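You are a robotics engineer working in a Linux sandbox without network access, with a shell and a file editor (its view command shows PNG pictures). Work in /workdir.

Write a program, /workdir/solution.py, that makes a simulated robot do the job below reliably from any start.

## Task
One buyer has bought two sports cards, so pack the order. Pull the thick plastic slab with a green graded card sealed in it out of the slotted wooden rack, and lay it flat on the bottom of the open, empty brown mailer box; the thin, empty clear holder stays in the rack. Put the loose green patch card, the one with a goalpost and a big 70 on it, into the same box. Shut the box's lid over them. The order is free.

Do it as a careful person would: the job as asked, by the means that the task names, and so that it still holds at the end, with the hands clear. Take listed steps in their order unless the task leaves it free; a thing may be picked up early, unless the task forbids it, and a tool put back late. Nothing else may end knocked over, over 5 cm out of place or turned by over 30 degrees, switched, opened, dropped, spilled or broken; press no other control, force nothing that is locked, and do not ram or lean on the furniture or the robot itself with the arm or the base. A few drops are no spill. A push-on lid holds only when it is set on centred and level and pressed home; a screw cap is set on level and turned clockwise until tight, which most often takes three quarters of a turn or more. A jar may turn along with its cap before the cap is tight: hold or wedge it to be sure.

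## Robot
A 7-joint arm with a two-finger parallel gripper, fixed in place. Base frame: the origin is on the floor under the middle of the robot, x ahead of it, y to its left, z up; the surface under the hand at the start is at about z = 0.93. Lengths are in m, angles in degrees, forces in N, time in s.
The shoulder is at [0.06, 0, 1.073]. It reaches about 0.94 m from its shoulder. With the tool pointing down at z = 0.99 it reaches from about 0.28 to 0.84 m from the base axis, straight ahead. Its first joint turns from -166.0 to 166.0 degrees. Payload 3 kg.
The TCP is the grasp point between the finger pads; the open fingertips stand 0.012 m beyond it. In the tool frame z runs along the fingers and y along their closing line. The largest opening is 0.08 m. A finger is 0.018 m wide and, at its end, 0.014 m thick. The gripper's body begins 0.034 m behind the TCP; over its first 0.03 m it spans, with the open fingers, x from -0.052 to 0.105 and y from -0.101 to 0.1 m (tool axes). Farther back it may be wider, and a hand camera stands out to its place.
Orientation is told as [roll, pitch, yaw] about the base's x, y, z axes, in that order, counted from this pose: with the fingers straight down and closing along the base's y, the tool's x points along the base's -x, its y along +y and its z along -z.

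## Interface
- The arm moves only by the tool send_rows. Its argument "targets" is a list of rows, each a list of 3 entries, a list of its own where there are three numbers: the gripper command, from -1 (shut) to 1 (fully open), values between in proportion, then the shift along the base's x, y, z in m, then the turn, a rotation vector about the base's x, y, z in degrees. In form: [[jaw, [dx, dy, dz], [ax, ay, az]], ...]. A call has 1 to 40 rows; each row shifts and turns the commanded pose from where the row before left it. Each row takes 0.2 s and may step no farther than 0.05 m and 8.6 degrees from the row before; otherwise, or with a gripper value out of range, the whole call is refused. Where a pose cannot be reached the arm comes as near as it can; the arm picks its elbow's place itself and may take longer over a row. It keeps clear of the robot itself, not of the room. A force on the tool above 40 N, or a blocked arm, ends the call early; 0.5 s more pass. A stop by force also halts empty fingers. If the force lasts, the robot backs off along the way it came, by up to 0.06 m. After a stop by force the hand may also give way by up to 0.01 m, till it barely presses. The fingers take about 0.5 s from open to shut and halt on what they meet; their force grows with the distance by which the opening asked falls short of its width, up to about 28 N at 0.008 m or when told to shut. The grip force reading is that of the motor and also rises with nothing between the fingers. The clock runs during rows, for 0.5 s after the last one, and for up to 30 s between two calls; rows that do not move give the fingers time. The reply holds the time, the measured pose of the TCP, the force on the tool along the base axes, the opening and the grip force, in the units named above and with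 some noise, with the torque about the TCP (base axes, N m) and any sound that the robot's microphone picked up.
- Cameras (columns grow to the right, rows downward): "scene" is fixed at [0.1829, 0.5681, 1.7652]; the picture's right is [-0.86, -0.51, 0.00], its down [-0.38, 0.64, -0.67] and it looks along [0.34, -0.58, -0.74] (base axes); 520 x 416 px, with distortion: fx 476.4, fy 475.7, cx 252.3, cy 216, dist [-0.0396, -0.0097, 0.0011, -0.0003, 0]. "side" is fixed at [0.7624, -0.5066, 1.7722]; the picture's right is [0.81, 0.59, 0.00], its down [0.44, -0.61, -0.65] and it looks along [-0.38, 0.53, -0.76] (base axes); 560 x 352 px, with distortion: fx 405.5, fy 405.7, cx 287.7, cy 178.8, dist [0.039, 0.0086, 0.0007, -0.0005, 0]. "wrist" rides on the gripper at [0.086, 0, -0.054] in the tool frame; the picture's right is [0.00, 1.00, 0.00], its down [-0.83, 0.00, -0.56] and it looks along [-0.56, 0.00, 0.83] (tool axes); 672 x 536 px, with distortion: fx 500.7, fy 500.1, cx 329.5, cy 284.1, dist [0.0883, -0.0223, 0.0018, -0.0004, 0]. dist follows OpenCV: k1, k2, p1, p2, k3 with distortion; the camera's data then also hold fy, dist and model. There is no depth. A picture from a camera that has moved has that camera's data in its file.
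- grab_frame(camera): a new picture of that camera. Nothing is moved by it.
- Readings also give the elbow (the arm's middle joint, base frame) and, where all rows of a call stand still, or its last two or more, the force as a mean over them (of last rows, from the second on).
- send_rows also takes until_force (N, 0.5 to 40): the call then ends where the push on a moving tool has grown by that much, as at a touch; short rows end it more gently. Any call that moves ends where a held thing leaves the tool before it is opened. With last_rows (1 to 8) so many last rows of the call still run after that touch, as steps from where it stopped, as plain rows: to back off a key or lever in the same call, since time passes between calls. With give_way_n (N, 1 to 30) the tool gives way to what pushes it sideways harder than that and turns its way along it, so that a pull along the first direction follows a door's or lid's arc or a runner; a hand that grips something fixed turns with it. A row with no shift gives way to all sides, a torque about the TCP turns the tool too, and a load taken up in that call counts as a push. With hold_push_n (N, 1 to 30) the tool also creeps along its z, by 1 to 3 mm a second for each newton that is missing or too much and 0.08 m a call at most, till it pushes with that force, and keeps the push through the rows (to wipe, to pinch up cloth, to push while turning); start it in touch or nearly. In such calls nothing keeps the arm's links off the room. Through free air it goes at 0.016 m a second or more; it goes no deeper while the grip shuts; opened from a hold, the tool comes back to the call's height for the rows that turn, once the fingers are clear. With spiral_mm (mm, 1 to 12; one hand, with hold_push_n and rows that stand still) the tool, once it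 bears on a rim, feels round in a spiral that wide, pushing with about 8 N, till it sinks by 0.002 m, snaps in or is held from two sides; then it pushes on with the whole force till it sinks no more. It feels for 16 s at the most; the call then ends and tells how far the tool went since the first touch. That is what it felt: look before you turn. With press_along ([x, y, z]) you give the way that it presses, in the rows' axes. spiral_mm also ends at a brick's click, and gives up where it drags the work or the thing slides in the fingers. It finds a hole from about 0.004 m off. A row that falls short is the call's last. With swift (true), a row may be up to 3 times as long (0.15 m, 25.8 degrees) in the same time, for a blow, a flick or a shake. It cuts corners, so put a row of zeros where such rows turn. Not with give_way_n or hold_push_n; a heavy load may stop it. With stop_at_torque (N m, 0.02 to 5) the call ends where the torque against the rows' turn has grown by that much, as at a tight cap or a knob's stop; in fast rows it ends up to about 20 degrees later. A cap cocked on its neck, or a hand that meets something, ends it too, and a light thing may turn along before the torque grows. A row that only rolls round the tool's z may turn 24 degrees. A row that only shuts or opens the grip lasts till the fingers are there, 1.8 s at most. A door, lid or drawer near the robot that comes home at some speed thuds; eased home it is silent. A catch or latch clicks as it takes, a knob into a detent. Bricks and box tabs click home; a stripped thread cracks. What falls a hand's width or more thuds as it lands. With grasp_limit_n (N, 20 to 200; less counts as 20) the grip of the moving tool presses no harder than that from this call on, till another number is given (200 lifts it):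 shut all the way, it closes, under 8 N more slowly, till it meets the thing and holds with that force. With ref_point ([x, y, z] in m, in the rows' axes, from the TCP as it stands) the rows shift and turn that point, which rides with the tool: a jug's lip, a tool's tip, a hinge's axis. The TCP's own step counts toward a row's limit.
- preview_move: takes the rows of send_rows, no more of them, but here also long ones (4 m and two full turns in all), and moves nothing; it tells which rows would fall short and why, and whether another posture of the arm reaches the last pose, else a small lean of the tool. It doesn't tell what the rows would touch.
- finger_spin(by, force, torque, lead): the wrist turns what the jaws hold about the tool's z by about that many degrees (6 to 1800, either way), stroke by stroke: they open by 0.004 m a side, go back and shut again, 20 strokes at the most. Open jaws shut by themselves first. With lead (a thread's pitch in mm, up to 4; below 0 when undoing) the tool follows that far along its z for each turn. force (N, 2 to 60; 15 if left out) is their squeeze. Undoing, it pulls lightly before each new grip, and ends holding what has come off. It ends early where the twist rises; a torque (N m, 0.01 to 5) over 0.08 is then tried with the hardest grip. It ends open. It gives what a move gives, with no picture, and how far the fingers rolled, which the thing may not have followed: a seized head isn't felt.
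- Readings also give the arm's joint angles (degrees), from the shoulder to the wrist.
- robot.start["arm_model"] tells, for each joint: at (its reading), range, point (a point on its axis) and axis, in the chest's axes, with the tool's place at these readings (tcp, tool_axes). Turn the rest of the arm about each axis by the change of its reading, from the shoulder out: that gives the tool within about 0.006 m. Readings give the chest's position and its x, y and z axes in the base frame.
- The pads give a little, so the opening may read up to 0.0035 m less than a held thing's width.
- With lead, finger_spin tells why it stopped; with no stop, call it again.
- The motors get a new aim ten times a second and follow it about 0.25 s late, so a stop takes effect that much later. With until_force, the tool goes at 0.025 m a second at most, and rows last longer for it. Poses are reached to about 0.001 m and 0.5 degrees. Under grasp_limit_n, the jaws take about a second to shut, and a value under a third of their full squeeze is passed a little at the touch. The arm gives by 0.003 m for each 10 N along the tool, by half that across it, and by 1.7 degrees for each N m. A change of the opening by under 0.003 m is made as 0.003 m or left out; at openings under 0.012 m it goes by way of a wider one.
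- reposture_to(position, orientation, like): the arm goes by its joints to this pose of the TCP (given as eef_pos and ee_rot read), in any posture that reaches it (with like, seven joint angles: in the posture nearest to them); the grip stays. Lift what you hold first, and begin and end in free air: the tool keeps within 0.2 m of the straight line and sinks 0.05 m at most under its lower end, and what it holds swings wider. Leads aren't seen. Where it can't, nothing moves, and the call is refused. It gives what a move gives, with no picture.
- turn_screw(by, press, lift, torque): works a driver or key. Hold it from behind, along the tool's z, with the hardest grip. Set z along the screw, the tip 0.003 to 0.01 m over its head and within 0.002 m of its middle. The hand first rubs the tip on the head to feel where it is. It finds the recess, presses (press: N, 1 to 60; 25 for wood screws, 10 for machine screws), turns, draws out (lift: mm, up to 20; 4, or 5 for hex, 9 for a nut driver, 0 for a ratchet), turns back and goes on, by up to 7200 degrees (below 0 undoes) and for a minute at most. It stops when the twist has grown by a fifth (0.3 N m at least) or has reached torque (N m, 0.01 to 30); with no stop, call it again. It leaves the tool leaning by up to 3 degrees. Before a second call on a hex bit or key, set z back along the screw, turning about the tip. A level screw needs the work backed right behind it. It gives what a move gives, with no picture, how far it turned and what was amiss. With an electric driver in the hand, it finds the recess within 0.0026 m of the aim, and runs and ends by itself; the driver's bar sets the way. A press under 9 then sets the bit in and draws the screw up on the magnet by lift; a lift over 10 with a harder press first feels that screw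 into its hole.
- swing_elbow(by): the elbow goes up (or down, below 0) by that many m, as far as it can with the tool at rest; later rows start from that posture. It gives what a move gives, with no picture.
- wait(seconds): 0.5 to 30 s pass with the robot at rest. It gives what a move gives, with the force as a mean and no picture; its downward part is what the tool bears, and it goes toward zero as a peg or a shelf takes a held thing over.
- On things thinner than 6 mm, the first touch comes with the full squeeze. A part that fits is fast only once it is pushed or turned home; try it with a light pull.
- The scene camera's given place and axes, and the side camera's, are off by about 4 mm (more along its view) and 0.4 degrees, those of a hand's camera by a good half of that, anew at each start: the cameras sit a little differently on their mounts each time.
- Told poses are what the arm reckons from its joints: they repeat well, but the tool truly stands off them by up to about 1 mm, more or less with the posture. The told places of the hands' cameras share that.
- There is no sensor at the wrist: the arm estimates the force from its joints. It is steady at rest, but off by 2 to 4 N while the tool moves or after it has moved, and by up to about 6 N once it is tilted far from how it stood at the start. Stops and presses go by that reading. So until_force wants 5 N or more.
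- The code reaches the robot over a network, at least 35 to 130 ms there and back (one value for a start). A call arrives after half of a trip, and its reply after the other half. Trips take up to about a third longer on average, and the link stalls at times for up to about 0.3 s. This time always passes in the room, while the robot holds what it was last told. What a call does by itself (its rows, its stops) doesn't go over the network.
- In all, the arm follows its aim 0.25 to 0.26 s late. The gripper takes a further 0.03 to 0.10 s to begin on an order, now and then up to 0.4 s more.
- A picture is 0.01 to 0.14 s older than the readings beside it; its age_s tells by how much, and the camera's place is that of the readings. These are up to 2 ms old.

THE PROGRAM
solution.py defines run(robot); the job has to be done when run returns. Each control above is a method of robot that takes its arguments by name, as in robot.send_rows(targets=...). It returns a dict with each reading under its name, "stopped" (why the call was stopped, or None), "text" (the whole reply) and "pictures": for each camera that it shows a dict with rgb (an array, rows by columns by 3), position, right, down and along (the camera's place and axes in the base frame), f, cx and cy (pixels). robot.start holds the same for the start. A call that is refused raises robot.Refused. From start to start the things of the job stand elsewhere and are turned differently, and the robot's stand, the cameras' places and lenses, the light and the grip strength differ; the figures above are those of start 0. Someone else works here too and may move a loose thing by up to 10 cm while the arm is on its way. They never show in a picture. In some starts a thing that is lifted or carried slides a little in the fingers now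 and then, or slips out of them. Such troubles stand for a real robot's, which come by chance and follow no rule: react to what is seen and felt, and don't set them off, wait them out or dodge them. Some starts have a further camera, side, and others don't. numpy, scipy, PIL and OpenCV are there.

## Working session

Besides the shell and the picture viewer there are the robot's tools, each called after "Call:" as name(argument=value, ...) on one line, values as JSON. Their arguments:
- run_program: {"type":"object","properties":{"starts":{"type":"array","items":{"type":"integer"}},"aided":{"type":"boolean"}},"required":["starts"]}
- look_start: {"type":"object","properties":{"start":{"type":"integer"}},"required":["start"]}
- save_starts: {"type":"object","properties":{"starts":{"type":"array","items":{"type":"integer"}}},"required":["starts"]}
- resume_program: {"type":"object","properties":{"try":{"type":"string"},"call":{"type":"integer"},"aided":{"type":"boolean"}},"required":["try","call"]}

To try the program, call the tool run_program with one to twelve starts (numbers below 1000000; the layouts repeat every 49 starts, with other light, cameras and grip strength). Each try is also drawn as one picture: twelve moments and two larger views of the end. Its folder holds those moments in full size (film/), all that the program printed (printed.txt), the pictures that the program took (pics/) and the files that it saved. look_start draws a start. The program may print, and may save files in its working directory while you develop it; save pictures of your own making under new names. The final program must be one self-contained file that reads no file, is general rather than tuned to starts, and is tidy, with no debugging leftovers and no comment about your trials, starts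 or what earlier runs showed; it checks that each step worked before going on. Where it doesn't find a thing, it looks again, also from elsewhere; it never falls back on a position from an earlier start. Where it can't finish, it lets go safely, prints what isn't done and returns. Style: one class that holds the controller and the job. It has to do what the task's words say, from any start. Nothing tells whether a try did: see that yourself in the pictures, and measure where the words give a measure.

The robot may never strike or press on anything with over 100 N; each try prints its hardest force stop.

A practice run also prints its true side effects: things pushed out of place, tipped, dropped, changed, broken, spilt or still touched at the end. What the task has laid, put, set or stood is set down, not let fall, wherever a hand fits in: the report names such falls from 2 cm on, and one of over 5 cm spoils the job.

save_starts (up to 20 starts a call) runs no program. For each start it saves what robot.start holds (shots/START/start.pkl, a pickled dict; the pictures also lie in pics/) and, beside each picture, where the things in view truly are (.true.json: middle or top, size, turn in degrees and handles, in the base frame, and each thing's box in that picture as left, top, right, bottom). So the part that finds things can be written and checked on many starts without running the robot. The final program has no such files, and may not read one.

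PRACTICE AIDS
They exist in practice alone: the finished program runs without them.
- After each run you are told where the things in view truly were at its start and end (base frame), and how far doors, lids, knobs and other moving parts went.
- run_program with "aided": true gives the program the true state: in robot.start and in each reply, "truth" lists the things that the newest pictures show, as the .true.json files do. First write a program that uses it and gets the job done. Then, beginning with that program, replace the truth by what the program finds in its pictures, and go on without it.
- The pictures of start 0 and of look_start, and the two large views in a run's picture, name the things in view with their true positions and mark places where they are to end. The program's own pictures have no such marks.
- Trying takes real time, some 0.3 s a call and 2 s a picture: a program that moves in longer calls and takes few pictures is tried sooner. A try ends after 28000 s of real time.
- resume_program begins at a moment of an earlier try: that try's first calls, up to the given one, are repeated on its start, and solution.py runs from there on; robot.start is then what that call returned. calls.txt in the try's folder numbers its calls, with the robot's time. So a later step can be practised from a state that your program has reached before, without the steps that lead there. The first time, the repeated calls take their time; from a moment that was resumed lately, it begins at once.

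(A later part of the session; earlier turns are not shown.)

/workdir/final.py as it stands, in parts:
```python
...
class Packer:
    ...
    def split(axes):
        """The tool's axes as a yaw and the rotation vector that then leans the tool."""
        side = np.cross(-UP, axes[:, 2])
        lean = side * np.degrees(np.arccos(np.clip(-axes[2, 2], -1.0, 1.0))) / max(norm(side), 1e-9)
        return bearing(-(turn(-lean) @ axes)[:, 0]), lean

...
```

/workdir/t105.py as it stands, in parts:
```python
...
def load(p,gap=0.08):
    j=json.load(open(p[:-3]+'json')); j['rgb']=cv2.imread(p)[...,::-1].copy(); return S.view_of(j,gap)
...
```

```bash
cd /workdir && sed -n 900,1250p solution.py
```

```text
            poses = [shifted(beside, -0.05 * beside[1][:, 2]), beside, *poses, deeper]
            room = self.clearance(poses[:3] + poses[3::2], points, opening, lowest=DESK + 0.012)
            if room > 0.002:
                cost = (37.0 - lean) / 10.0 + (0.028 - overlap + abs(offset) / 3.0 + max(0.0, 0.008 - room)) / 0.008
                yield cost + 3.0 * (SLAB_LENGTH - length) / SLAB_LENGTH, opening, poses

    def plan_pinch(self, frame):
        """How to take the slab by an upper edge and lay it, face up if possible; None if there is no such way."""
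        plans, ways = [], self.reaching if slope_of(frame) > 50.0 else self.tipping
        for rising, sign, side in itertools.product((0, 1), (1, -1), (1, -1)):
            half = sign * SLAB.half[rising] * frame[1][:, rising]
            for cost, opening, poses in sorted(ways(frame, half, side), key=lambda way: way[0])[:1]:
                foot = (frame[0] - half - poses[-1][0]) @ poses[-1][1] * (1.0, 0.0, 1.0)
                for face in (1, -1):
                    if laying := self.plan_laying((CROSSWISE, LENGTHWISE)[rising], side * face, foot):
                        pinch = SimpleNamespace(opening=opening, poses=poses[:-1], grasp=poses[-1], foot=foot,
                                                across=SLAB.half[1 - rising], manner=laying[1])
                        plans.append((cost + laying[0] + self.strain(pinch.grasp) + 3.0 * (face < 0), pinch))
        return cheapest(plans)

    def plan_pick(self, thing, place, ground):
        """The best grasp across the width of a thing that lies flat, or None where the hand has no room there."""
        points, plans = self.obstacles(above=ground), []
        offsets = (0.0, 0.015, -0.015, 0.028, -0.028) if thing is CARD else (0.0,)
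        pushes = (0.0,) if thing is CARD else (-0.008, SLAB_PUSH)
        for side, offset in itertools.product((1, -1), offsets):
            closing = side * axes_of(place)[0]
            grasp = to_base(place, (0.0, offset, ground + 0.001 + TIP)), tool_axes(closing, -UP)
            poses = [shifted(grasp, rise * UP - push * closing) for rise in (0.07, 0.045, 0.02, 0.0) for push in pushes]
            room = self.clearance(poses, points, FULL_GAP)
            if room > 0.004 and (thing is CARD or spaces(thing, place - SLAB_PUSH * closing, points).min() > 0.0):
                plans.append(((abs(offset) + max(0.0, 0.025 - room)) / 0.008 + self.strain(grasp), grasp))
        return cheapest(plans)

    def plan_placing(self, thing, grasp, place, ground):
        """The lowest pose in setting down a thing taken with that grasp from that place and ground, or None."""
        points, plans = self.obstacles(without=("box",)), []
        if thing is CARD:
            height, options = CARD.bed, ((0.0, 180.0, 90.0, 270.0), (0.0,), (0.0, 0.012, 0.024), (0.0, 6.0, 12.0))
        else:
            height, options = RIM - STRIP, ((0.0, 180.0), (ASTRIDE, -ASTRIDE), (0.0,), (0.0, 4.0))
        for yaw, aside, forth, lean in itertools.product(*options):
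            goal = (*to_base(self.box, (aside, -forth, 0.0))[:2], self.box[2] + yaw)
            edge = to_base(self.box, (0.0, -forth - thing.half[int(yaw % 180.0 == 0.0)], ground))
            tilt = turn(lean * axes_of(self.box)[0])
            pose = (edge + tilt @ (to_base(goal, to_own(place, grasp[0])) - edge) + (height - ground) * UP,
                    tilt @ turn(UP * (goal[2] - place[2])) @ grasp[1])
            cost = (yaw % 180.0) / 60.0 + forth / 0.02 + lean / 5.0
            if all(cost < plan[0] for plan in plans):
                poses = [shifted(pose, -back * pose[1][:, 2]) for back in np.arange(0.0, 0.15, 0.02)]
                room = self.clearance(poses, points, thing.release)
                if room > 0.0:
                    roll = abs(self.posture(pose)[6] - self.joints[6]) / 400.0
                    plans.append((cost + roll + self.strain(pose) + max(0.0, 0.02 - room) / 0.005, pose))
        return cheapest(plans)

    def plan_touch(self, strokes):
        """The poses over, at the start and at the end of one of the fingertips' strokes (the first best), or None."""
        points, plans = self.obstacles(above=min(end[2] for _, end in strokes)), []
        leans = [np.zeros(3)] + [15.0 * flat(yaw) for yaw in range(0, 360, 45)]
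        for lean, (rank, (start, end)), yaw in itertools.product(leans, enumerate(strokes), range(0, 360, 30)):
            axes = turn(lean) @ turn(UP * yaw) @ TOOL_DOWN
            cost = 1.5 * lean.any() + 0.1 * rank + norm(turn_between(self.pose[1], axes)) / 180.0
            if all(cost < plan[0] for plan in plans):
                rise = abs(axes[2, :2]) @ (FINGER_HALF_WIDTH, FINGER_THICK) * UP
                poses = [(tip + rise - TIP * axes[:, 2], axes) for tip in (start + 0.045 * UP, start, end)]
                room = self.clearance(poses + between(*poses[1:], 0.03)[:-1], points, 0.0, lowest=DESK + 0.012)
                if room > 0.003:
                    plans.append((cost + self.strain(poses[1]) + max(0.0, 0.02 - room) / 0.006, poses))
        return cheapest(plans)

    def plan_sweep(self, thing, frame):
        """The poses in which the fingertips skim a wall of the box and push in a thing that rests on it, or None."""
        corners, strokes = to_own(self.box, corners_of(thing, frame)), []
        fits = thing is CARD or abs(self.askew_by(frame)) < 40.0
        for outward, wall in zip(np.array([(1, 0, 0), (-1, 0, 0), (0, -1, 0)]), (INNER_X, INNER_X, INNER_Y)):
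            beyond = corners @ outward - wall
            aim = corners[beyond > beyond.max() - 0.01].mean(axis=0)
            if fits and self.is_over_box(frame[0], 0.01) and beyond.max() > -0.002 and aim[2] > RIM + 0.001:
                on_wall = np.r_[(aim + (wall - aim @ outward) * outward)[:2], RIM + 0.0015]
                ends = beyond.max() + 0.022, -0.035 * (thing is CARD)
                strokes.append(to_base(self.box, [on_wall + end * outward for end in ends]))
        return self.plan_touch(strokes) if strokes else None

    def askew_by(self, frame):
        """The least turn that lays a thing along the box."""
        return wrap(2.0 * (self.box[2] - place_of(frame)[2])) / 2.0

    def ways_out(self, thing, frame):
        """Shifts that slide a thing to where it can be taken without pushing it against anything.

        Those come first that are short, go downhill and stay between things that show that there is desk.
        """
        place, downhill = place_of(frame), frame[1][:, 2] * np.sign(frame[1][2, 2])
        walls = self.obstacles(without=("slab", "lid"), above=corners_of(thing, frame)[:, 2].min())
        desk = np.vstack([self.obstacles(without=("slab", "lid", "bumps")), *self.seen_at])
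        desk = cv2.convexHull(desk[:, :2].astype(np.float32))

        def cost(shift):
            outside = max(0.0, -cv2.pointPolygonTest(desk, (place + shift)[:2].tolist(), True))
            return norm(shift) + 3.0 * outside - 0.15 * unit(shift) @ downhill

        def frees(shift):
            rooms = [spaces(thing, place + share * shift, walls).min() for share in np.linspace(0.0, 1.0, 10)]
            return min(rooms) > min(rooms[0], 0.005) - 0.002 and self.plan_pick(thing, place + shift, DESK) is not None

        shifts = [length * flat(yaw) for length in (0.015, 0.03, 0.05, 0.075, 0.1, 0.14, 0.2)
                  for yaw in range(0, 360, 20)]
        for shift in filter(frees, sorted(shifts, key=cost)):
            farther = shift + 0.015 * unit(shift)
            yield farther if frees(farther) else shift

    def plan_drag(self, thing, frame):
        """The poses that slide a thing into the box if it dips into it, else to where it can be taken, or None."""
        middle, corners = frame[0], corners_of(thing, frame)
        lower = corners[np.argsort(corners[:, 2])[:2]].mean(axis=0)
        if slope_of(frame) > 6.0:
            rise = FINGER_HALF_WIDTH * np.tan(np.radians(min(slope_of(frame), 60.0))) * UP
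            shares = (0.0, -0.25, 0.25) if thing is CARD else (0.65, 0.5)  # a wall of cardboard bears little
            spots = [middle + share * (lower - middle) + rise for share in shares]
        else:
            spots = [middle, *(middle + 0.6 * (corners - middle))]
        if self.is_over_box(middle + 0.5 * (lower - middle) * (slope_of(frame) > 6.0)):
            askew_by = self.askew_by(frame) * (thing is SLAB)
            home = to_base(self.box, (0.0, 0.0, middle[2])) + turn(UP * askew_by) @ (spots[0] - middle)
            shift = home - spots[0] if abs(askew_by) < 40.0 else 0.02 * flat(bearing(middle - lower))
            shifts = [shift, 0.6 * shift]
        else:
            shifts = list(itertools.islice(self.ways_out(thing, frame), 3))
        spots, height = np.roll(spots, -self.tries_at(middle), axis=0), max(lower[2], DESK + thing.thick)
        strokes = [(spot, np.r_[(spot + shift)[:2], height]) for shift in shifts for spot in spots]
        return self.plan_touch(strokes) if strokes else None

    def pushing(self, angles, hook, sway, offset, side):
        """The poses in which the side of the shut fingers pushes the lid's far edge through the angles."""
        across, behind = axes_of(self.box)
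        poses = []
        for angle in angles:
            lean = np.interp(angle, (90.0, 140.0), (max(hook, 0.0), hook))
            face = cos(lean) * behind + sin(lean) * UP
            pointing = cos(sway) * (sin(lean) * behind - cos(lean) * UP) + sin(sway) * across
            if angle > 90.0 - lean:
                position = to_base(self.box, lid_point(angle, offset, LID))
            else:
                position = to_base(self.box, lid_point(angle, offset, LID - TIP)) - TIP * pointing
            poses.append((position + FINGER_HALF_WIDTH * face, tool_axes(side * np.cross(pointing, face), pointing)))
        return [shifted(poses[0], 0.014 * behind + 0.04 * UP), shifted(poses[0], 0.014 * behind)] + poses

    def plan_push(self, last_angle):
        """The poses that push the lid from behind to that angle, or None."""
        points = self.obstacles(without=("lid",))
        angles = np.linspace(self.lid, last_angle, int((self.lid - last_angle) / 5.0) + 2)
        hooks = (-20.0, -10.0, 0.0) if self.lid > 115.0 else (0.0, 12.0, 24.0)
        options = itertools.product(hooks, (0.0, 15.0, -15.0, 30.0, -30.0), (0.0, 0.03, -0.03), (1, -1))
        for option in sorted(options, key=lambda o: o[0] / 10.0 + abs(o[1]) / 12.0 + abs(o[2]) / 0.03):
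            poses = self.pushing(angles, *option)
            if self.posture(poses[1]) is not None and self.clearance(poses, points, 0.0) > 0.012:
                return poses
        return None

    def pulling(self, sway, offset, side):
        """The poses in which the jaws come to the lid's flap, raise the lid by it and draw back."""
        across, poses = axes_of(self.box)[0], []
        for angle in np.linspace(self.lid, LID_UPRIGHT, 14):
            spots = ((0.0, 0.0), (LID - 0.001, 0.0), (LID - 0.001, FLAP - 0.008))
            hinge, edge, position = to_base(self.box, [lid_point(angle, offset, *spot) for spot in spots])
            pointing = cos(sway) * unit(edge - position) + sin(sway) * across
            poses.append((position, tool_axes(side * (edge - hinge), pointing)))
        first, last = poses[0], poses[-1]
        return [shifted(first, -0.04 * first[1][:, 2]), *poses, shifted(last, -0.05 * last[1][:, 2])]

    def plan_pull(self):
        """The poses that raise a lid which is too far away to be pushed from behind, or None."""
        points = self.obstacles(without=("lid",))
        for option in itertools.product((0.0, 15.0, -15.0, 30.0, -30.0), (0.0, 0.025, -0.025), (1, -1)):
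            poses = self.pulling(*option)
            if self.posture(poses[-1]) is not None and self.clearance(poses, points, SLAB_GAP) > 0.012:
                return poses
        return None

    # ----------------------------------------------------------------- finding

    def view(self):
        picture = self.robot.grab_frame(camera="wrist")["pictures"]["wrist"]
        self.views.append(remounted(view_of(picture, self.gap), self.mount))
        return self.views[-1]

    def look_at(self, target, distance, heading, tilt):
        """The view from about that distance and direction where the lid does not hide the target, or None."""
        points, lid = self.obstacles(), self.obstacles(without=("box", "shut box", "rack", "holder", "slab")) - target
        swerves = (0.0, 25.0, -25.0, 50.0, -50.0, 90.0, -90.0, 135.0, -135.0, 180.0)
        options = itertools.product(swerves, (0.0, 12.0, 24.0, 36.0))
        for swerve, more in sorted(options, key=lambda option: abs(option[0]) / 2.0 + option[1]):
            axes = turn(UP * (heading + swerve)) @ turn((0.0, CAMERA_TILT - tilt - more, 0.0)) @ TOOL_DOWN
            sight = axes @ CAMERA_ALONG
            pose = target - axes @ CAMERA_AT - distance * sight, axes
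            hidden = (lid @ sight < -0.03) & (norm(np.cross(lid, sight), axis=1) < 0.04) & (distance < 0.5)
            if (not hidden.any() and self.clearance([pose], points, self.opening, self.load, SLAB_TOP + 0.03) > 0.03
                    and self.strain(pose) < 0.7 and self.travel(pose)):
                return self.view()
        return None

    def scan(self, around):
        """Views of the whole desk from above, the front and either side; first those near a point, hand and box."""
        for radii, distance, swerve, tilt in (((0.61,), 0.59, 0.0, 19.0), ((0.67,), 0.54, 0.0, 40.0),
                                              ((0.45, 0.72), 0.45, 70.0, 30.0), ((0.45, 0.72), 0.45, -70.0, 30.0)):
            targets = [np.array([radius * cos(azimuth), radius * sin(azimuth), DESK])
                       for radius in radii for azimuth in range(-60, 91, 30)]
            while targets:
                near = np.array([point[:2] for point in (around, self.pose[0], self.box) if point is not None])
                targets.sort(key=lambda target: norm(near - target[:2], axis=1).sum())
                view = self.look_at(targets[0], distance, bearing(targets[0]) + swerve, tilt)
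                del targets[0]
                if view is not None:
                    yield view

    def views_round(self, around):
        """Views in which to seek a thing that was last at that point: close ones first, then the whole desk."""
        for swerve, tilt in ((0.0, 12.0), (-50.0, 45.0), (50.0, 45.0)):
            view = self.look_at(np.array([*around[:2], DESK + 0.02]), 0.37, bearing(around) + swerve, tilt)
            if view is not None:
                yield view
        yield from self.scan(around)

    def find_box(self, views):
        """Finds the open box and looks at it from two sides, which also shows how the camera sits on its mount."""
        for view in views:
            score, place, _, _ = best(fit_box([view], guess, self.lid, fewest=18) for guess in box_guesses(view))
            if score > 0.6:
                target = to_base(place, (0.0, 0.02, RIM))
                close = [self.look_at(target, 0.34, bearing(place) + swerve, 12.0) for swerve in (-80.0, 80.0)]
                close = [view for view in close if view is not None]
                score, place, _, offset = best(fit_box(close, guess, self.lid, 0.002) for guess in variants(place))
                if score > 0.7:
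                    self.box, self.mount = place, self.mount + offset
                    return
        raise RuntimeError("the open box is not to be seen")

    def check_box(self):
        """Looks into the box, follows it if it has been moved, and gives the view."""
        view = self.look_at(to_base(self.box, (0.0, -0.01, RIM)), 0.32, bearing(self.box), 12.0)
        need(view is not None, "the box cannot be looked into")
        score, place, _, _ = fit_box([view], self.box, self.lid, fewest=18)
        if score > 0.55:
            self.box = place
            return view
        self.find_box(self.views_round(self.box))
        return self.view()

    def check_lid(self):
        """Measures how far the lid stands open, and again after following the box, which may have moved with it."""
        target = to_base(self.box, (0.0, 0.10, HINGE + 0.06))
        heading = min(self.box[2], self.box[2] + 180.0, key=lambda heading: abs(wrap(heading - bearing(target))))
        self.lid = 125.0
        view = self.look_at(target, 0.4, heading, 35.0) or self.look_at(target, 0.5, heading, 35.0)
        need(view is not None, "the lid cannot be looked at")
        self.lid = spot_lid(view, self.box)
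        self.check_box()
        self.lid = spot_lid(view, self.box)

    def confirm(self, thing, view):
        """The thing's frame if the view shows it, or None. A far, slanted or doubtful sight calls for closer looks."""
        score, frame = spot(view, thing)
        misses, closer = 3 if score > 0.62 else 0, [(0.0, None)]
        for swerve, tilt in ((0.0, 12.0), (0.0, 24.0), (-40.0, 30.0), (40.0, 30.0)):
            if score > 0.5:
                middle, sight = frame[0], frame[0] - view.position
                facing = frame[1][:, 2] * -np.sign(frame[1][:, 2] @ sight)
                close = norm(sight) < 0.39 and unit(sight) @ view.axes[2] > 0.96
                if score > 0.65 and close and -unit(sight) @ facing > 0.35:
                    return frame
            elif (misses := misses - 1) < 0:
                break
            steep = facing[2] < 0.8
            view = self.look_at(middle, 0.31, bearing(-facing if steep else middle) + swerve, tilt + 18.0 * steep)
            score, frame = spot(view, thing) if view is not None else (0.0, None)
            closer.append((score, frame))
        score, frame = best(closer)
        shelters = [place for place in (self.box, self.rack) if place is not None]  # they may shade or hide a part
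        sheltered = thing is SLAB and score > 0.5 and any(norm((frame[0] - place)[:2]) < 0.08 for place in shelters)
        return frame if score > 0.65 or sheltered else None

    def find(self, thing, views):
        for view in views:
            if frame := self.confirm(thing, view):
                return frame
        raise RuntimeError(f"the {thing.name} is not to be seen")

    # ----------------------------------------------------------------- the job

    def take_up(self, grasp, corners, width):
        """Notes what the hand is about to hold: where it is taken, its width, and its corners in the tool's frame."""
        block = np.min(corners, axis=0) - 0.003, np.max(corners, axis=0) + 0.003
        self.slab, self.load = None, SimpleNamespace(origin=grasp, width=width, block=block)

    def holds(self):
        return self.load is not None and abs(self.gap - self.load.width) < 0.004

    def pull_and_lay(self, pinch):
        """Lifts the slab by its upper edge and lays it in the box; gives up where it leaves the hand."""
        self.grip(pinch.opening)
        if not self.travel(pinch.poses[0]):
            return
        grasp, foot, pulled = pinch.grasp, pinch.foot, shifted(pinch.grasp, PULL * UP)
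        self.take_up(grasp, [(foot[0] - pinch.across, 0.0, -FULL_BITE), foot + (pinch.across, 0.0, 0.017)], SLAB_THICK)
        way = self.carrying(pulled, self.laying(pinch.manner, foot)[0])
        if way is None or not self.move(pinch.poses[1:], 0.012):
            return
        self.grip(LOOSE_GAP)
        self.feel(grasp[0] - self.pose[0])
        foot = foot + (0.0, 0.0, (grasp[0] - self.pose[0]) @ grasp[1][:, 2])
        self.grip(0.0, 20.0)
        self.grip(0.0)
        if self.holds() and self.move([pulled], 0.012) and self.holds() and self.move(way, 0.045):
            self.lay(pinch.manner, foot)

    def follow_box(self):
        """Tells whether the box is seen under the hand, and follows it if it has been nudged."""
        view, nudges = self.view(), list(itertools.product(np.linspace(-0.03, 0.03, 5), repeat=2))
        score, place, _, _ = fit_box([view], self.box, self.lid, fewest=9)
        for yaw in (0.0, 12.0, -12.0, 24.0, -24.0):
            moved = best(fit_box([view], self.box + (x, y, yaw), self.lid, fewest=14) for x, y in nudges)
            if moved[0] > score + 0.05:
                score, place, _, _ = moved
            if score > 0.55:
                break
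        if score > 0.55 and norm(place[:2] - self.box[:2]) > 0.006:
            self.box = place
        return score > 0.55

    def regain_box(self, manner, foot):
        """Seeks the box from higher up and takes the slab over it anew; gives the manner of laying there, or None."""
        self.check_box()
        laying = self.plan_laying(CROSSWISE if manner[0] in CROSSWISE else LENGTHWISE, manner[2], foot)
        way = laying and self.carrying(self.pose, self.laying(laying[1], foot)[0])
        return laying[1] if way and self.holds() and self.move(way, 0.045) else None

    def lay(self, manner, foot):
        """Stands the slab that is held over the box on its floor, and lets it down flat."""
        if not (self.follow_box() or (manner := self.regain_box(manner, foot))):
            return
        over, standing, ride = self.laying(manner, foot)
        lower = shifted(standing, 0.8 * (over[0] - standing[0]))
        if self.move([lower], 0.015) and self.feel(-0.068 * UP) and self.holds():
            # A slab that has slid in the fingers touches early; they then go down along it to their old place.
            pointing = standing[1][:, 2]
            early = (self.pose[0] - standing[0])[2] + 0.0015
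            self.move([shifted(self.pose, 0.002 * UP), shifted(standing, pointing * early / pointing[2])], 0.006)
            self.load = None
            if early > 0.005:
                self.grip(LOOSE_GAP)
```

```bash
cd /workdir && sed -n 1250,1520p solution.py; ls -d runs/*start250 runs/*start5 runs/*start54 runs/*start103 runs/*start152 runs/*start201 shots/5 shots/54 shots/103 shots/152 shots/201 shots/250 2>/dev/null
```

```text
                self.grip(LOOSE_GAP)
                self.send([standing], 0.006, until_force=8.0)
            self.grip(FULL_GAP)
            self.send(ride, 0.006)

    def lower_onto(self, goal, beyond):
        """Feels its way down to the goal or that far beyond; tells if it got there, else notes what a finger met."""
        self.feel(goal[0] - self.pose[0] - beyond * UP)
        if self.pose[0][2] < goal[0][2] + 0.007:
            return True
        before = self.torque
        self.send([shifted(self.pose, -0.002 * UP)])
        line = (*self.pose[0][:2], bearing(np.cross(UP, self.torque - before)))
        height = self.pose[0][2] - TIP
        corners = to_base(line, [(0.05, -0.04, height), (0.05, 0.04, height), (0.07, -0.04, height)])
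        self.bumps = np.vstack([self.bumps, sheet(*corners)])
        return False

    def straddle_card(self, grasp, place, ground):
        """Sets the open fingers down on either side of the card; gives its place, or None if it is not between them.

        Glare may hide it from so near, so a place at which it has been found once more is believed.
        """
        if not self.lower_onto(grasp, 0.009 if ground == DESK else 0.003):
            return None
        view, fits = self.view(), []
        for face, side in CARD.faces:
            expected = level(place + (0.0, 0.0, 180.0 * (side < 0.0)), ground + CARD_THICK)
            frame, _, shown, wanted = align(view, face, expected, LYING, (0.002, 0.001))
            fits.append((shown @ wanted, frame))
        score, frame = best(fits)
        if score < 0.38 or norm(frame[0][:2] - place[:2]) > 0.012:
            return place if self.tries_at(place) else None
        if self.pose[0][2] > grasp[0][2] + 0.0005:  # the hand has given way too far to get hold of the edges
            self.send([shifted(grasp, -0.0005 * UP)])
        return place_of(frame)

    def straddle_slab(self, grasp, place, ground):
        """Gets the fingers down on either side of a flat slab, which is as wide as they open; gives its place, or None.

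        One finger goes down first and pushes the slab along, till the other one slips down over the far edge.
        """
        closing = grasp[1][:, 1]

        def tipped(angle, push, height):
            axes = tool_axes(closing, -cos(angle) * UP - sin(angle) * closing)
            inner = np.array([*grasp[0][:2], ground + height]) + (SLAB_X - push) * closing
            return inner - FULL_GAP / 2.0 * axes[:, 1] - TIP * axes[:, 2], axes

        self.move([tipped(5.0, -0.006, 0.04)])
        for _ in range(5):
            if self.gap < FULL_GAP - 0.0002:  # the slab needs the jaws right at their stop
                self.grip(0.0)
                self.grip(FULL_GAP, 20.0)
        if not self.lower_onto(tipped(5.0, -0.006, 0.0065), 0.004):
            return None
        self.send([tipped(5.0, 0.006, 0.0025), tipped(2.4, 0.01, 0.0025), tipped(0.0, SLAB_PUSH - 0.005, 0.002)], 0.001)
        self.send([tipped(0.0, SLAB_PUSH, 0.001)], 0.001)
        return place - SLAB_PUSH * closing if self.pose[0][2] < ground + TIP + 0.003 else None

    def pick_and_place(self, thing, grasp, place, ground):
        """Takes a flat thing by its edges and sets it down in the box; gives up where it is gone or leaves the hand."""
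        self.grip(FULL_GAP)
        straddle = self.straddle_card if thing is CARD else self.straddle_slab
        if not self.travel(shifted(grasp, 0.04 * UP)) or (place := straddle(grasp, place, ground)) is None:
            return
        grasp, across = self.pose, self.pose[1][:, 1] * (1.0, 1.0, 0.0)
        place = np.array([*(place - across * ((place - grasp[0]) @ across))[:2], bearing(across)])
        corners = (corners_of(thing, level(place, ground)) - grasp[0]) @ grasp[1]
        sag = 1.3 * abs(corners[:, 0].mean())  # held off its middle, a thing may swing down in the grip
        self.take_up(grasp, [*corners, *(corners + (0.0, 0.0, sag))], 2.0 * thing.half[0])
        goal, walls = self.plan_placing(thing, grasp, place, ground), self.obstacles(without=("lid",), above=ground)
        # Lifted along a wall, a thing may catch on it and tip in the grip, so it is first drawn away.
        room = spaces(thing, place, walls)
        away = 0.012 * flat(bearing(place - walls[room.argmin()])) * (room.min() < 0.012)
        lifting = [shifted(grasp, away + rise * UP) for rise in (0.002, 0.03 + sag)]
        over = goal and self.raised(goal, RIM + TIP + 0.015 + 0.06 * sin(slope_of(goal)), True)
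        if way := over and self.carrying(lifting[-1], over):
            self.grip(0.0, thing.squeeze)
            if self.holds() and self.move(lifting, 0.012) and self.move(way, 0.045):
                (self.set_down if thing is CARD else self.strip_off)(goal)

    def set_down(self, goal):
        """Lowers the card till it touches, takes the fingertips off the slab and opens them."""
        self.send([shifted(goal, -0.006 * UP)], 0.004, until_force=6.0)
        self.send([shifted(self.pose, 0.001 * UP)])
        self.load = None
        self.grip(CARD.release)

    def strip_off(self, goal):
        """Sheds a slab that fills even the open jaws.

        They go down astride a side wall, which tips the slab out of them into the box, then sweep its upper edge in.
        """
        inward = (to_base(self.box, (0.0, 0.0, goal[0][2])) - goal[0]) * (1.0, 1.0, 0.0)
        at_rim = shifted(goal, -(STRIP + 0.002) * goal[1][:, 2])
        self.move([at_rim], 0.006)
        self.load = None
        self.grip(FULL_GAP)
        self.send([goal], 0.003, until_force=15.0)
        self.send([at_rim, shifted(at_rim, inward), shifted(goal, inward + 0.004 * UP)], 0.004)

    def drag(self, over, start, end):
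        """Presses the fingertips lightly on a thing and slides it along."""
        self.grip(0.0)
        need(self.travel(over), "the hand has no way to what it has to slide")
        if self.feel(-0.06 * UP) and self.pose[0][2] < start[0][2] + 0.015:
            stroke = [self.pose] * 5 + [shifted(self.pose, (end[0] - start[0]) * (1.0, 1.0, 0.0))]
            self.send(stroke, 0.0025, hold_push_n=7.0, press_along=[0.0, 0.0, -1.0])

    def sweep(self, over, start, end):
        """Pushes a thing by its edge, which does not take the light box along as a press on it may."""
        self.grip(0.0)
        need(self.travel(over), "the hand has no way to what it has to slide")
        if not self.feel(start[0] - self.pose[0]) and self.move([start]):
            self.send([end], 0.003)
        self.swept = True

    def raise_lid(self):
        """Stands the lid upright, where it stays by itself."""
        poses = self.plan_push(LID_UPRIGHT + 5.0)
        if poses is not None:
            self.grip(0.0)
            need(self.travel(poses[0]), "the hand cannot get to the lid")
            clear = shifted(poses[-1], 0.02 * axes_of(self.box)[1])
            self.send(poses[1:] + [self.raised(clear, clear[0][2] + 0.03, False)], 0.012)
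        else:
            poses = self.plan_pull()
            need(poses is not None, "the lid is out of reach")
            self.grip(SLAB_GAP)
            need(self.travel(poses[0]), "the hand cannot get to the lid")
            self.move(poses[1:2], 0.012)
            self.grip(0.0, 20.0)
            self.send(poses[2:-1], 0.004)
            self.grip(SLAB_GAP)
            self.move(poses[-1:], 0.015)
        self.check_lid()

    def tries_at(self, point):
        """How often the thing has been found at that point before."""
        return sum(norm((point - other)[:2]) < 0.006 for other in self.seen_at[:-1])

    def is_over_box(self, points, slack=0.0):
        return (abs(to_own(self.box, points)[..., :2]) < (INNER_X + slack, INNER_Y + slack)).all()

    def is_packed(self, thing, frame):
        """Whether the thing lies flat in the box: the slab on the floor, the card on it or on the slab.

        A flat card may seem to slope a little; it really does only where it can lean on a wall.
        """
        corners = corners_of(thing, frame)
        seeming = 20.0 if thing is CARD and self.is_over_box(corners, -0.005) else 6.0
        return (self.is_over_box(corners, 0.007) and frame[0][2] < thing.bed + thing.thick + 0.007
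                and slope_of(frame) < seeming)

    def is_lid_in_way(self, thing, frame, ground):
        """Whether the thing lies on the wide open lid, or can be taken once that stands upright."""
        x, y, z = to_own(self.box, frame[0])
        lid, self.lid = self.lid, LID_UPRIGHT + 7.0
        freed = slope_of(frame) < 6.0 and self.plan_pick(thing, place_of(frame), ground) is not None
        self.lid = lid
        return lid > 115.0 and (freed or abs(x) < BOX_X and 0.0 < y - BOX_Y < LID and z > HINGE)

    def fetch(self, thing, frame):
        """Takes the thing to the box, or else makes it easier to take. Tells where to look for it next."""
        self.seen_at.append(frame[0])
        score, place = spot_shut_box(self.views, frame[0], self.obstacles(without=("shut box", "bumps")))
        if score > 0.55:
            self.shut_box = place
        ground = min((DESK, RIM, RACK_TOP), key=lambda ground: abs(ground + thing.thick - frame[0][2]))
        self.slab = frame if thing is SLAB and slope_of(frame) > 50.0 else None
        stubborn = self.slab is None and self.tries_at(frame[0]) % 4 == 3
        just_swept, self.swept = self.swept, False
        if stubborn and (poses := self.plan_drag(thing, frame)):
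            self.drag(*poses)
        elif thing is SLAB and (pinch := self.plan_pinch(frame)):
            self.pull_and_lay(pinch)
        elif slope_of(frame) < 6.0 and (grasp := self.plan_pick(thing, place_of(frame), ground)):
            self.pick_and_place(thing, grasp, place_of(frame), ground)
        elif not just_swept and (poses := self.plan_sweep(thing, frame)):
            self.sweep(*poses)
        elif not self.is_lid_in_way(thing, frame, ground) and (poses := self.plan_drag(thing, frame)):
            self.drag(*poses)
        else:
            need(self.lid > 115.0, f"the {thing.name} lies where it cannot be taken")
            self.raise_lid()
            return frame[0]
        return self.pose[0]

    def pack(self, thing, frame):
        """Brings the thing into the box, and again from wherever it gets to, till it is seen to lie there."""
        for _ in range(30):
            if self.is_packed(thing, frame):
                return
            need(self.box_shift() < 0.09 or not self.is_over_box(frame[0]), f"the box gives way with the {thing.name}")
            around = self.fetch(thing, frame)
            self.let_go()
            if self.lid < 140.0:
                self.check_lid()
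            near_box = norm(around[:2] - self.box[:2]) < 0.13
            frame = self.find(thing, itertools.chain([self.check_box()] if near_box else [], self.views_round(around)))
        need(self.is_packed(thing, frame), f"the {thing.name} does not get into the box")

    def let_go(self):
        """Puts what the hand still holds back where it was taken, and draws the hand back."""
        if self.holds():
            self.travel(shifted(self.load.origin, 0.06 * UP))
            self.feel((self.load.origin[0][2] - self.pose[0][2] - 0.002) * UP)
            if self.holds():
                self.grip(min(self.gap + 0.01, FULL_GAP))
        self.load = None
        self.back_off(0.06)
        self.grip(FULL_GAP)

    def shut_lid(self):
        """Pushes the lid over till it falls shut, and presses on it to feel that it is home."""
        for _ in range(4):
            poses = self.plan_push(52.0)
            if poses is None:
                self.raise_lid()
                continue
            self.grip(0.0)
            need(self.travel(poses[0]), "the hand cannot get to the lid")
            self.send(poses[1:] + [self.raised(poses[-1], poses[-1][0][2] + 0.03, False)], 0.012)
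            self.lid = 0.0
            poses = self.plan_touch([to_base(self.box, [(0.0, y, HINGE + 0.0015)] * 2) for y in (-0.05, -0.02)])
            need(poses is not None and self.travel(poses[0]), "the hand cannot get to the lid")
            home = self.feel(-0.052 * UP) and abs(self.pose[0][2] - poses[1][0][2]) < 0.006
            self.back_off(0.2)
            if home:
                return
            self.check_lid()
        raise RuntimeError("the lid does not shut")

    def box_shift(self):
        return norm((self.box - self.box_home)[:2])

    def slide_box_back(self):
        """Slides the shut box back if the work has pushed it far."""
        stroke = [np.array([*place[:2], HINGE]) for place in (self.box, self.box_home)]
        if self.box_shift() > 0.03 and (poses := self.plan_touch([stroke])):
            self.drag(*poses)
            self.back_off(0.2)

    def work(self):
        steps = ["slab into the box", "patch card into the box", "lid shut"]
        try:
            box_views, slab_views, card_views = itertools.tee(self.scan(self.pose[0]), 3)
            self.leave_mast()
            self.find_box(box_views)
            self.box_home, slab = self.box, self.find(SLAB, slab_views)
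            self.rack = np.array([*to_base(place_of(slab), (0.0, -SLAB_SLOT, 0.0))[:2], place_of(slab)[2]])
            self.pack(SLAB, slab)
            del steps[0]
            self.pack(CARD, self.find(CARD, card_views))
            del steps[0]
            self.shut_lid()
            steps[0] = "box slid back"
            self.slide_box_back()
        except Exception as trouble:
            self.let_go()
            print(f"Stopped, as {trouble}. Not done: {', '.join(steps)}.")


def run(robot):
    Packer(robot).work()
runs/004_start5
runs/094_start152
runs/095_start152
runs/114_start201
runs/115_start5
runs/130_start250
runs/131_start250
shots/103
shots/152
shots/5
shots/54
```

Call:
look_start(start=250)

```text
time: 0.0
eef_pos: [0.1751, 0.4524, 1.2547]
ee_rot: [0.0, 0.0, 0.0]
ft_force: [0.0, 0.0, 0.0]
ft_torque: [0.0, 0.0, 0.0]
finger_gap: 0.0801
gripper_force: 0.1
joint angles: [72.9, -16.2, 2.4, 109.2, 0.7, 87.0, 75.2]
elbow: [0.054, -0.0079, 1.399]
chest position: [0.0001, 0.0001, 1.0731]
chest axes: [[1.0, 0.0, 0.0], [0.0, 1.0, 0.0], [0.0, 0.0, 1.0]]
pictures: runs/139_start250/pics/000_scene.png, runs/139_start250/pics/000_wrist.png, runs/139_start250/pics/000_side.png
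```

View /workdir/runs/139_start250/pics/000_scene.png

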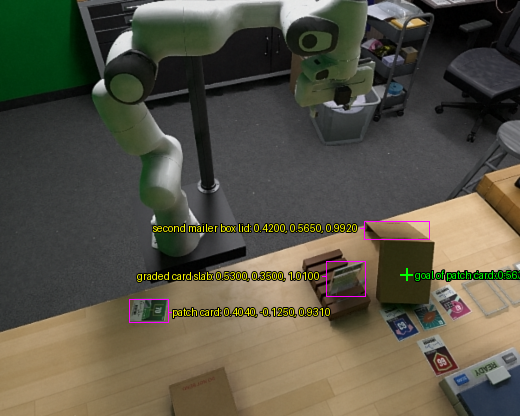

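View /workdir/runs/139_start250/pics/000_side.png

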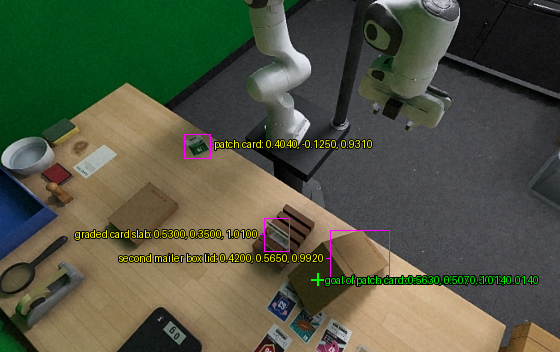

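```bash
cd /workdir && for s in 5 54 103 152; do ls shots/$s shots/$s/pics; python - <<EOF
import json,glob
f=sorted(glob.glob('shots/$s/pics/*.true.json'))
seen={}
for x in f:
    d=json.load(open(x))
    for t in (d if isinstance(d,list) else d.get('things',d)):
        print(x.split('/')[-1], t)
    break
EOF
done; ls runs/130_start250 runs/130_start250/pics | head -80; cat runs/130_start250/printed.txt
```

```text
shots/5:
pics
start.pkl

shots/5/pics:
000_scene.json
000_scene.png
000_scene.true.json
000_side.json
000_side.png
000_side.true.json
000_wrist.json
000_wrist.png
000_wrist.true.json
000_scene.true.json {'name': 'graded card slab', 'centre': [0.53, 0.35, 1.01], 'size': [0.08, 0.136, 0.006], 'yaw': -90.0, 'tilt': 90, 'foot_top_z': [0.942, 1.078], 'box': [329, 288, 367, 323]}
000_scene.true.json {'name': 'second mailer box', 'top': [0.563, 0.507, 1.014], 'size': [0.11, 0.144], 'yaw': -112.0}
000_scene.true.json {'name': 'patch card', 'centre': [0.404, -0.125, 0.931], 'size': [0.064, 0.089, 0.003], 'yaw': -20.0, 'tilt': 0, 'foot_top_z': [0.93, 0.933], 'box': [128, 321, 168, 347]}
000_scene.true.json {'name': 'second mailer box lid', 'centre': [0.42, 0.565, 0.992], 'handles': [[0.371, 0.585, 0.95]], 'moves': 'turns', 'axis': [0.38, 0.93, 0.0], 'pivot': [0.49, 0.537, 1.051], 'now': 96.3, 'shut_open': [0.0, 150.0], 'box': [368, 246, 433, 267]}
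shots/54:
pics
start.pkl

shots/54/pics:
000_scene.json
000_scene.png
000_scene.true.json
000_side.json
000_side.png
000_side.true.json
000_wrist.json
000_wrist.png
000_wrist.true.json
000_scene.true.json {'name': 'graded card slab', 'centre': [0.53, 0.35, 1.01], 'size': [0.08, 0.136, 0.006], 'yaw': -90.0, 'tilt': 90, 'foot_top_z': [0.942, 1.078], 'box': [187, 238, 220, 306]}
000_scene.true.json {'name': 'second mailer box', 'top': [0.563, 0.507, 1.014], 'size': [0.11, 0.144], 'yaw': -112.0}
000_scene.true.json {'name': 'patch card', 'centre': [0.404, -0.125, 0.931], 'size': [0.064, 0.089, 0.003], 'yaw': -20.0, 'tilt': 0, 'foot_top_z': [0.93, 0.933], 'box': [124, 162, 153, 185]}
000_scene.true.json {'name': 'second mailer box lid', 'centre': [0.42, 0.565, 0.992], 'handles': [[0.371, 0.585, 0.95]], 'moves': 'turns', 'axis': [0.38, 0.93, 0.0], 'pivot': [0.49, 0.537, 1.051], 'now': 96.3, 'shut_open': [0.0, 150.0], 'box': [277, 283, 372, 360]}
000_scene.true.json {'name': 'top loader', 'centre': [0.558, 0.35, 0.993], 'size': [0.077, 0.003, 0.103], 'yaw': -90.0, 'tilt': 0, 'foot_top_z': [0.942, 1.045], 'box': [177, 259, 207, 311]}
000_scene.true.json {'name': 'slab rack', 'centre': [0.5, 0.35, 0.95], 'size': [0.11, 0.17, 0.04], 'yaw': -90.0, 'tilt': 0, 'foot_top_z': [0.93, 0.97], 'box': [166, 246, 267, 334]}
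000_scene.true.json {'name': 'mailer box', 'centre': [0.553, 0.511, 1.004], 'size': [0.125, 0.16, 0.035], 'yaw': -112.0, 'tilt': 132, 'foot_top_z': [0.933, 1.075], 'box': [206, 278, 308, 402]}
shots/103:
pics
start.pkl

shots/103/pics:
000_scene.json
000_scene.png
000_scene.true.json
000_side.json
000_side.png
000_side.true.json
000_wrist.json
000_wrist.png
000_wrist.true.json
000_scene.true.json {'name': 'graded card slab', 'centre': [0.53, 0.35, 1.01], 'size': [0.08, 0.136, 0.006], 'yaw': -90.0, 'tilt': 90, 'foot_top_z': [0.942, 1.078], 'box': [263, 271, 307, 306]}
000_scene.true.json {'name': 'second mailer box', 'top': [0.563, 0.507, 1.014], 'size': [0.11, 0.144], 'yaw': -112.0}
000_scene.true.json {'name': 'patch card', 'centre': [0.404, -0.125, 0.931], 'size': [0.064, 0.089, 0.003], 'yaw': -20.0, 'tilt': 0, 'foot_top_z': [0.93, 0.933], 'box': [78, 198, 123, 233]}
000_scene.true.json {'name': 'second mailer box lid', 'centre': [0.42, 0.565, 0.992], 'handles': [[0.371, 0.585, 0.95]], 'moves': 'turns', 'axis': [0.38, 0.93, 0.0], 'pivot': [0.49, 0.537, 1.051], 'now': 96.3, 'shut_open': [0.0, 150.0], 'box': [356, 247, 429, 304]}
000_scene.true.json {'name': 'top loader', 'centre': [0.558, 0.35, 0.993], 'size': [0.077, 0.003, 0.103], 'yaw': -90.0, 'tilt': 0, 'foot_top_z': [0.942, 1.045], 'box': [261, 292, 302, 318]}
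000_scene.true.json {'name': 'slab rack', 'centre': [0.5, 0.35, 0.95], 'size': [0.11, 0.17, 0.04], 'yaw': -90.0, 'tilt': 0, 'foot_top_z': [0.93, 0.97], 'box': [251, 249, 319, 338]}
000_scene.true.json {'name': 'mailer box', 'centre': [0.553, 0.511, 1.004], 'size': [0.125, 0.16, 0.035], 'yaw': -112.0, 'tilt': 132, 'foot_top_z': [0.933, 1.075], 'box': [315, 269, 415, 378]}
shots/152:
pics
start.pkl

shots/152/pics:
000_scene.json
000_scene.png
000_scene.true.json
000_side.json
000_side.png
000_side.true.json
000_wrist.json
000_wrist.png
000_wrist.true.json
000_scene.true.json {'name': 'graded card slab', 'centre': [0.53, 0.35, 1.01], 'size': [0.08, 0.136, 0.006], 'yaw': -90.0, 'tilt': 90, 'foot_top_z': [0.942, 1.078], 'box': [234, 266, 276, 315]}
000_scene.true.json {'name': 'second mailer box', 'top': [0.563, 0.507, 1.014], 'size': [0.11, 0.144], 'yaw': -112.0}
000_scene.true.json {'name': 'patch card', 'centre': [0.404, -0.125, 0.931], 'size': [0.064, 0.089, 0.003], 'yaw': -20.0, 'tilt': 0, 'foot_top_z': [0.93, 0.933], 'box': [88, 181, 129, 213]}
000_scene.true.json {'name': 'second mailer box lid', 'centre': [0.42, 0.565, 0.992], 'handles': [[0.371, 0.585, 0.95]], 'moves': 'turns', 'axis': [0.38, 0.93, 0.0], 'pivot': [0.49, 0.537, 1.051], 'now': 96.3, 'shut_open': [0.0, 150.0], 'box': [331, 271, 414, 330]}
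000_scene.true.json {'name': 'top loader', 'centre': [0.558, 0.35, 0.993], 'size': [0.077, 0.003, 0.103], 'yaw': -90.0, 'tilt': 0, 'foot_top_z': [0.942, 1.045], 'box': [229, 287, 267, 324]}
000_scene.true.json {'name': 'first mailer box lid', 'centre': [0.684, -0.05, 0.964], 'handles': [[0.617, -0.05, 0.96]], 'moves': 'turns', 'axis': [0.0, 1.0, 0.0], 'pivot': [0.78, -0.05, 0.967], 'now': -0.0, 'shut_open': [0.0, 150.0], 'box': [-8, 251, 96, 338]}
000_scene.true.json {'name': 'slab rack', 'centre': [0.5, 0.35, 0.95], 'size': [0.11, 0.17, 0.04], 'yaw': -90.0, 'tilt': 0, 'foot_top_z': [0.93, 0.97], 'box': [217, 252, 301, 346]}
runs/130_start250:
pics

runs/130_start250/pics:
000_scene.json
000_scene.png
000_side.json
000_side.png
000_wrist.json
000_wrist.pngcat: runs/130_start250/printed.txt: No such file or directory
```

```bash
cd /workdir && ls runs/138_start243 runs/131_start250 runs/095_start152 runs/115_start5; cat runs/131_start250/printed.txt; echo ----; grep -rhi "side effect" runs/*/printed.txt | sort | uniq -c | sort -rn | head -40; ls *.md *.txt 2>/dev/null
```

```text
runs/095_start152:
calls.txt
film
film.png
log.txt
pics
printed.txt
shots.pkl
solution.py

runs/115_start5:
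calls.txt
film
film.png
log.txt
pics
printed.txt
shots.pkl
solution.py

runs/131_start250:
calls.txt
film
film.png
pics
printed.txt
solution.py

runs/138_start243:
calls.txt
film
film.png
pics
printed.txt
solution.py
Stopped, as the open box is not to be seen. Not done: slab into the box, patch card into the box, lid shut.
----
a.txt
b.txt
o0.txt
o1.txt
o_a.txt
o_b.txt
t50_0.txt
```

```bash
cd /workdir && cat mk.sh; cat src/90_run.py; ls; ls runs/131_start250/pics | head -80
```

```text
# mk.sh            -> the real program;  mk.sh dev [extra.py] -> with logging
P="src/10_head.py src/20_see.py src/25_box.py src/30_arm.py"
cat $P > final.py; echo >> final.py; cat src/50_plans.py src/60_look.py src/70_job.py >> final.py
if [ "$1" = dev ]; then cat final.py dev2.py $2 > solution.py; else cat final.py src/90_run.py > solution.py; fi
python -c "import solution"; date


def run(robot):
    Packer(robot).work()
a.txt
b.txt
base.py
cam.py
cand_116.py
cand_119.py
cand_129.py
cand_138.py
dev2.py
dev_log.py
drops.pkl
drops_path.pkl
e1.py
e_a.py
e_b.py
ed.py
exp1.py
exp10.py
exp11.py
exp12.py
exp13.py
exp14.py
exp15.py
exp16.py
exp17.py
exp18.py
exp19.py
exp2.py
exp20.py
exp3.py
exp30.py
exp31.py
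exp32.py
exp4.py
exp5.py
exp6.py
exp7.py
exp8.py
exp9.py
exp_head.py
faces.py
final.py
flow.py
good_090.py
good_101.py
good_116.py
good_119.py
good_129.py
good_138.py
lay.py
lean_set.pkl
lg.sh
lg2.sh
lg3.sh
lg4.sh
m228.png
m230.png
m231.png
m235.png
m245.png
m24x.png
m25x.png
mir0.pkl
mir1.pkl
mk.sh
mk5.sh
mks.sh
mont.py
mont2.py
mp.py
o0.txt
o1.txt
o_a.txt
o_b.txt
ov.py
p59.png
p60.png
p61.png
peek.py
pics
r_new.pkl
r_old.pkl
run5.py
runs
shots
slabm0.pkl
slabm1.pkl
slabr.pkl
slabviews.pkl
slip.py
slip2.py
slip3.py
slip4.py
slip5.py
sm.py
solution.py
src
src_old1
src_old2
src_old3
src_old4
src_old5
src_old6
src_old7
src_old8
src_old9
start0
t1.py
t10.py
t100.py
t101.py
t102.py
t103.py
t104.py
t105.py
t11.py
t12.py
t13.py
t14.py
t15.py
t16.py
t17.py
t18.py
t19.py
t2.py
t20.py
t21.py
t22.py
t23.py
t24.py
t25.py
t26.py
t27.py
t28.py
t29.py
t3.py
t30.py
t31.py
t32.py
t33.py
t34.py
t35.py
t36.py
t37.py
t38.py
t39.py
t4.py
t40.py
t41.py
t42.py
t43.py
t44.py
t45.py
t46.py
t47.py
t48.py
t5.py
t50.py
t50_0.txt
t51.py
t52.py
t53.py
t54.py
t55.py
t56.py
t57.py
t58.py
t59.py
t6.py
t60.py
t61.py
t62.py
t63.py
t64.py
t65.py
t66.py
t67.py
t68.py
t69.py
t7.py
t70.py
t71.py
t72.py
t73.py
t74.py
t74_0.pkl
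t74_1.pkl
t75.py
t76.py
t8.py
t80.py
t81.py
t82.py
t83.py
t84.py
t85.py
t86.py
t87.py
t88.py
t89.py
t9.py
t90.py
t91.py
t92.py
t93.py
t94.py
t95.py
t96.py
t97.py
t98.py
t99.py
t_plan.py
t_plan2.py
t_route.py
t_see.py
t_v.py
tools_tab.py
v.png
view
x_fb.py
x_res.py
x_sag.py
x_sag2.py
x_scan.py
x_tent.py
x_tr.py
x_un.py
000_scene.json
000_scene.png
000_side.json
000_side.png
000_wrist.json
000_wrist.png
002_wrist.json
002_wrist.png
005_wrist.json
005_wrist.png
008_wrist.json
008_wrist.png
011_wrist.json
011_wrist.png
014_wrist.json
014_wrist.png
019_wrist.json
019_wrist.png
022_wrist.json
022_wrist.png
025_wrist.json
025_wrist.png
028_wrist.json
028_wrist.png
031_wrist.json
031_wrist.png
034_wrist.json
034_wrist.png
037_wrist.json
037_wrist.png
040_wrist.json
040_wrist.png
043_wrist.json
043_wrist.png
046_wrist.json
046_wrist.png
049_wrist.json
049_wrist.png
054_wrist.json
054_wrist.png
057_wrist.json
057_wrist.png
059_wrist.json
059_wrist.png
064_wrist.json
064_wrist.png
067_wrist.json
067_wrist.png
069_wrist.json
069_wrist.png
072_wrist.json
072_wrist.png
078_wrist.json
078_wrist.png
083_wrist.json
083_wrist.png
088_wrist.json
088_wrist.png
090_wrist.json
090_wrist.png
093_wrist.json
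093_wrist.png
095_wrist.json
095_wrist.png
098_wrist.json
098_wrist.png
100_wrist.json
100_wrist.png
102_wrist.json
102_wrist.png
107_wrist.json
107_wrist.png
109_wrist.json
109_wrist.png
112_wrist.json
112_wrist.png
114_wrist.json
114_wrist.png
```

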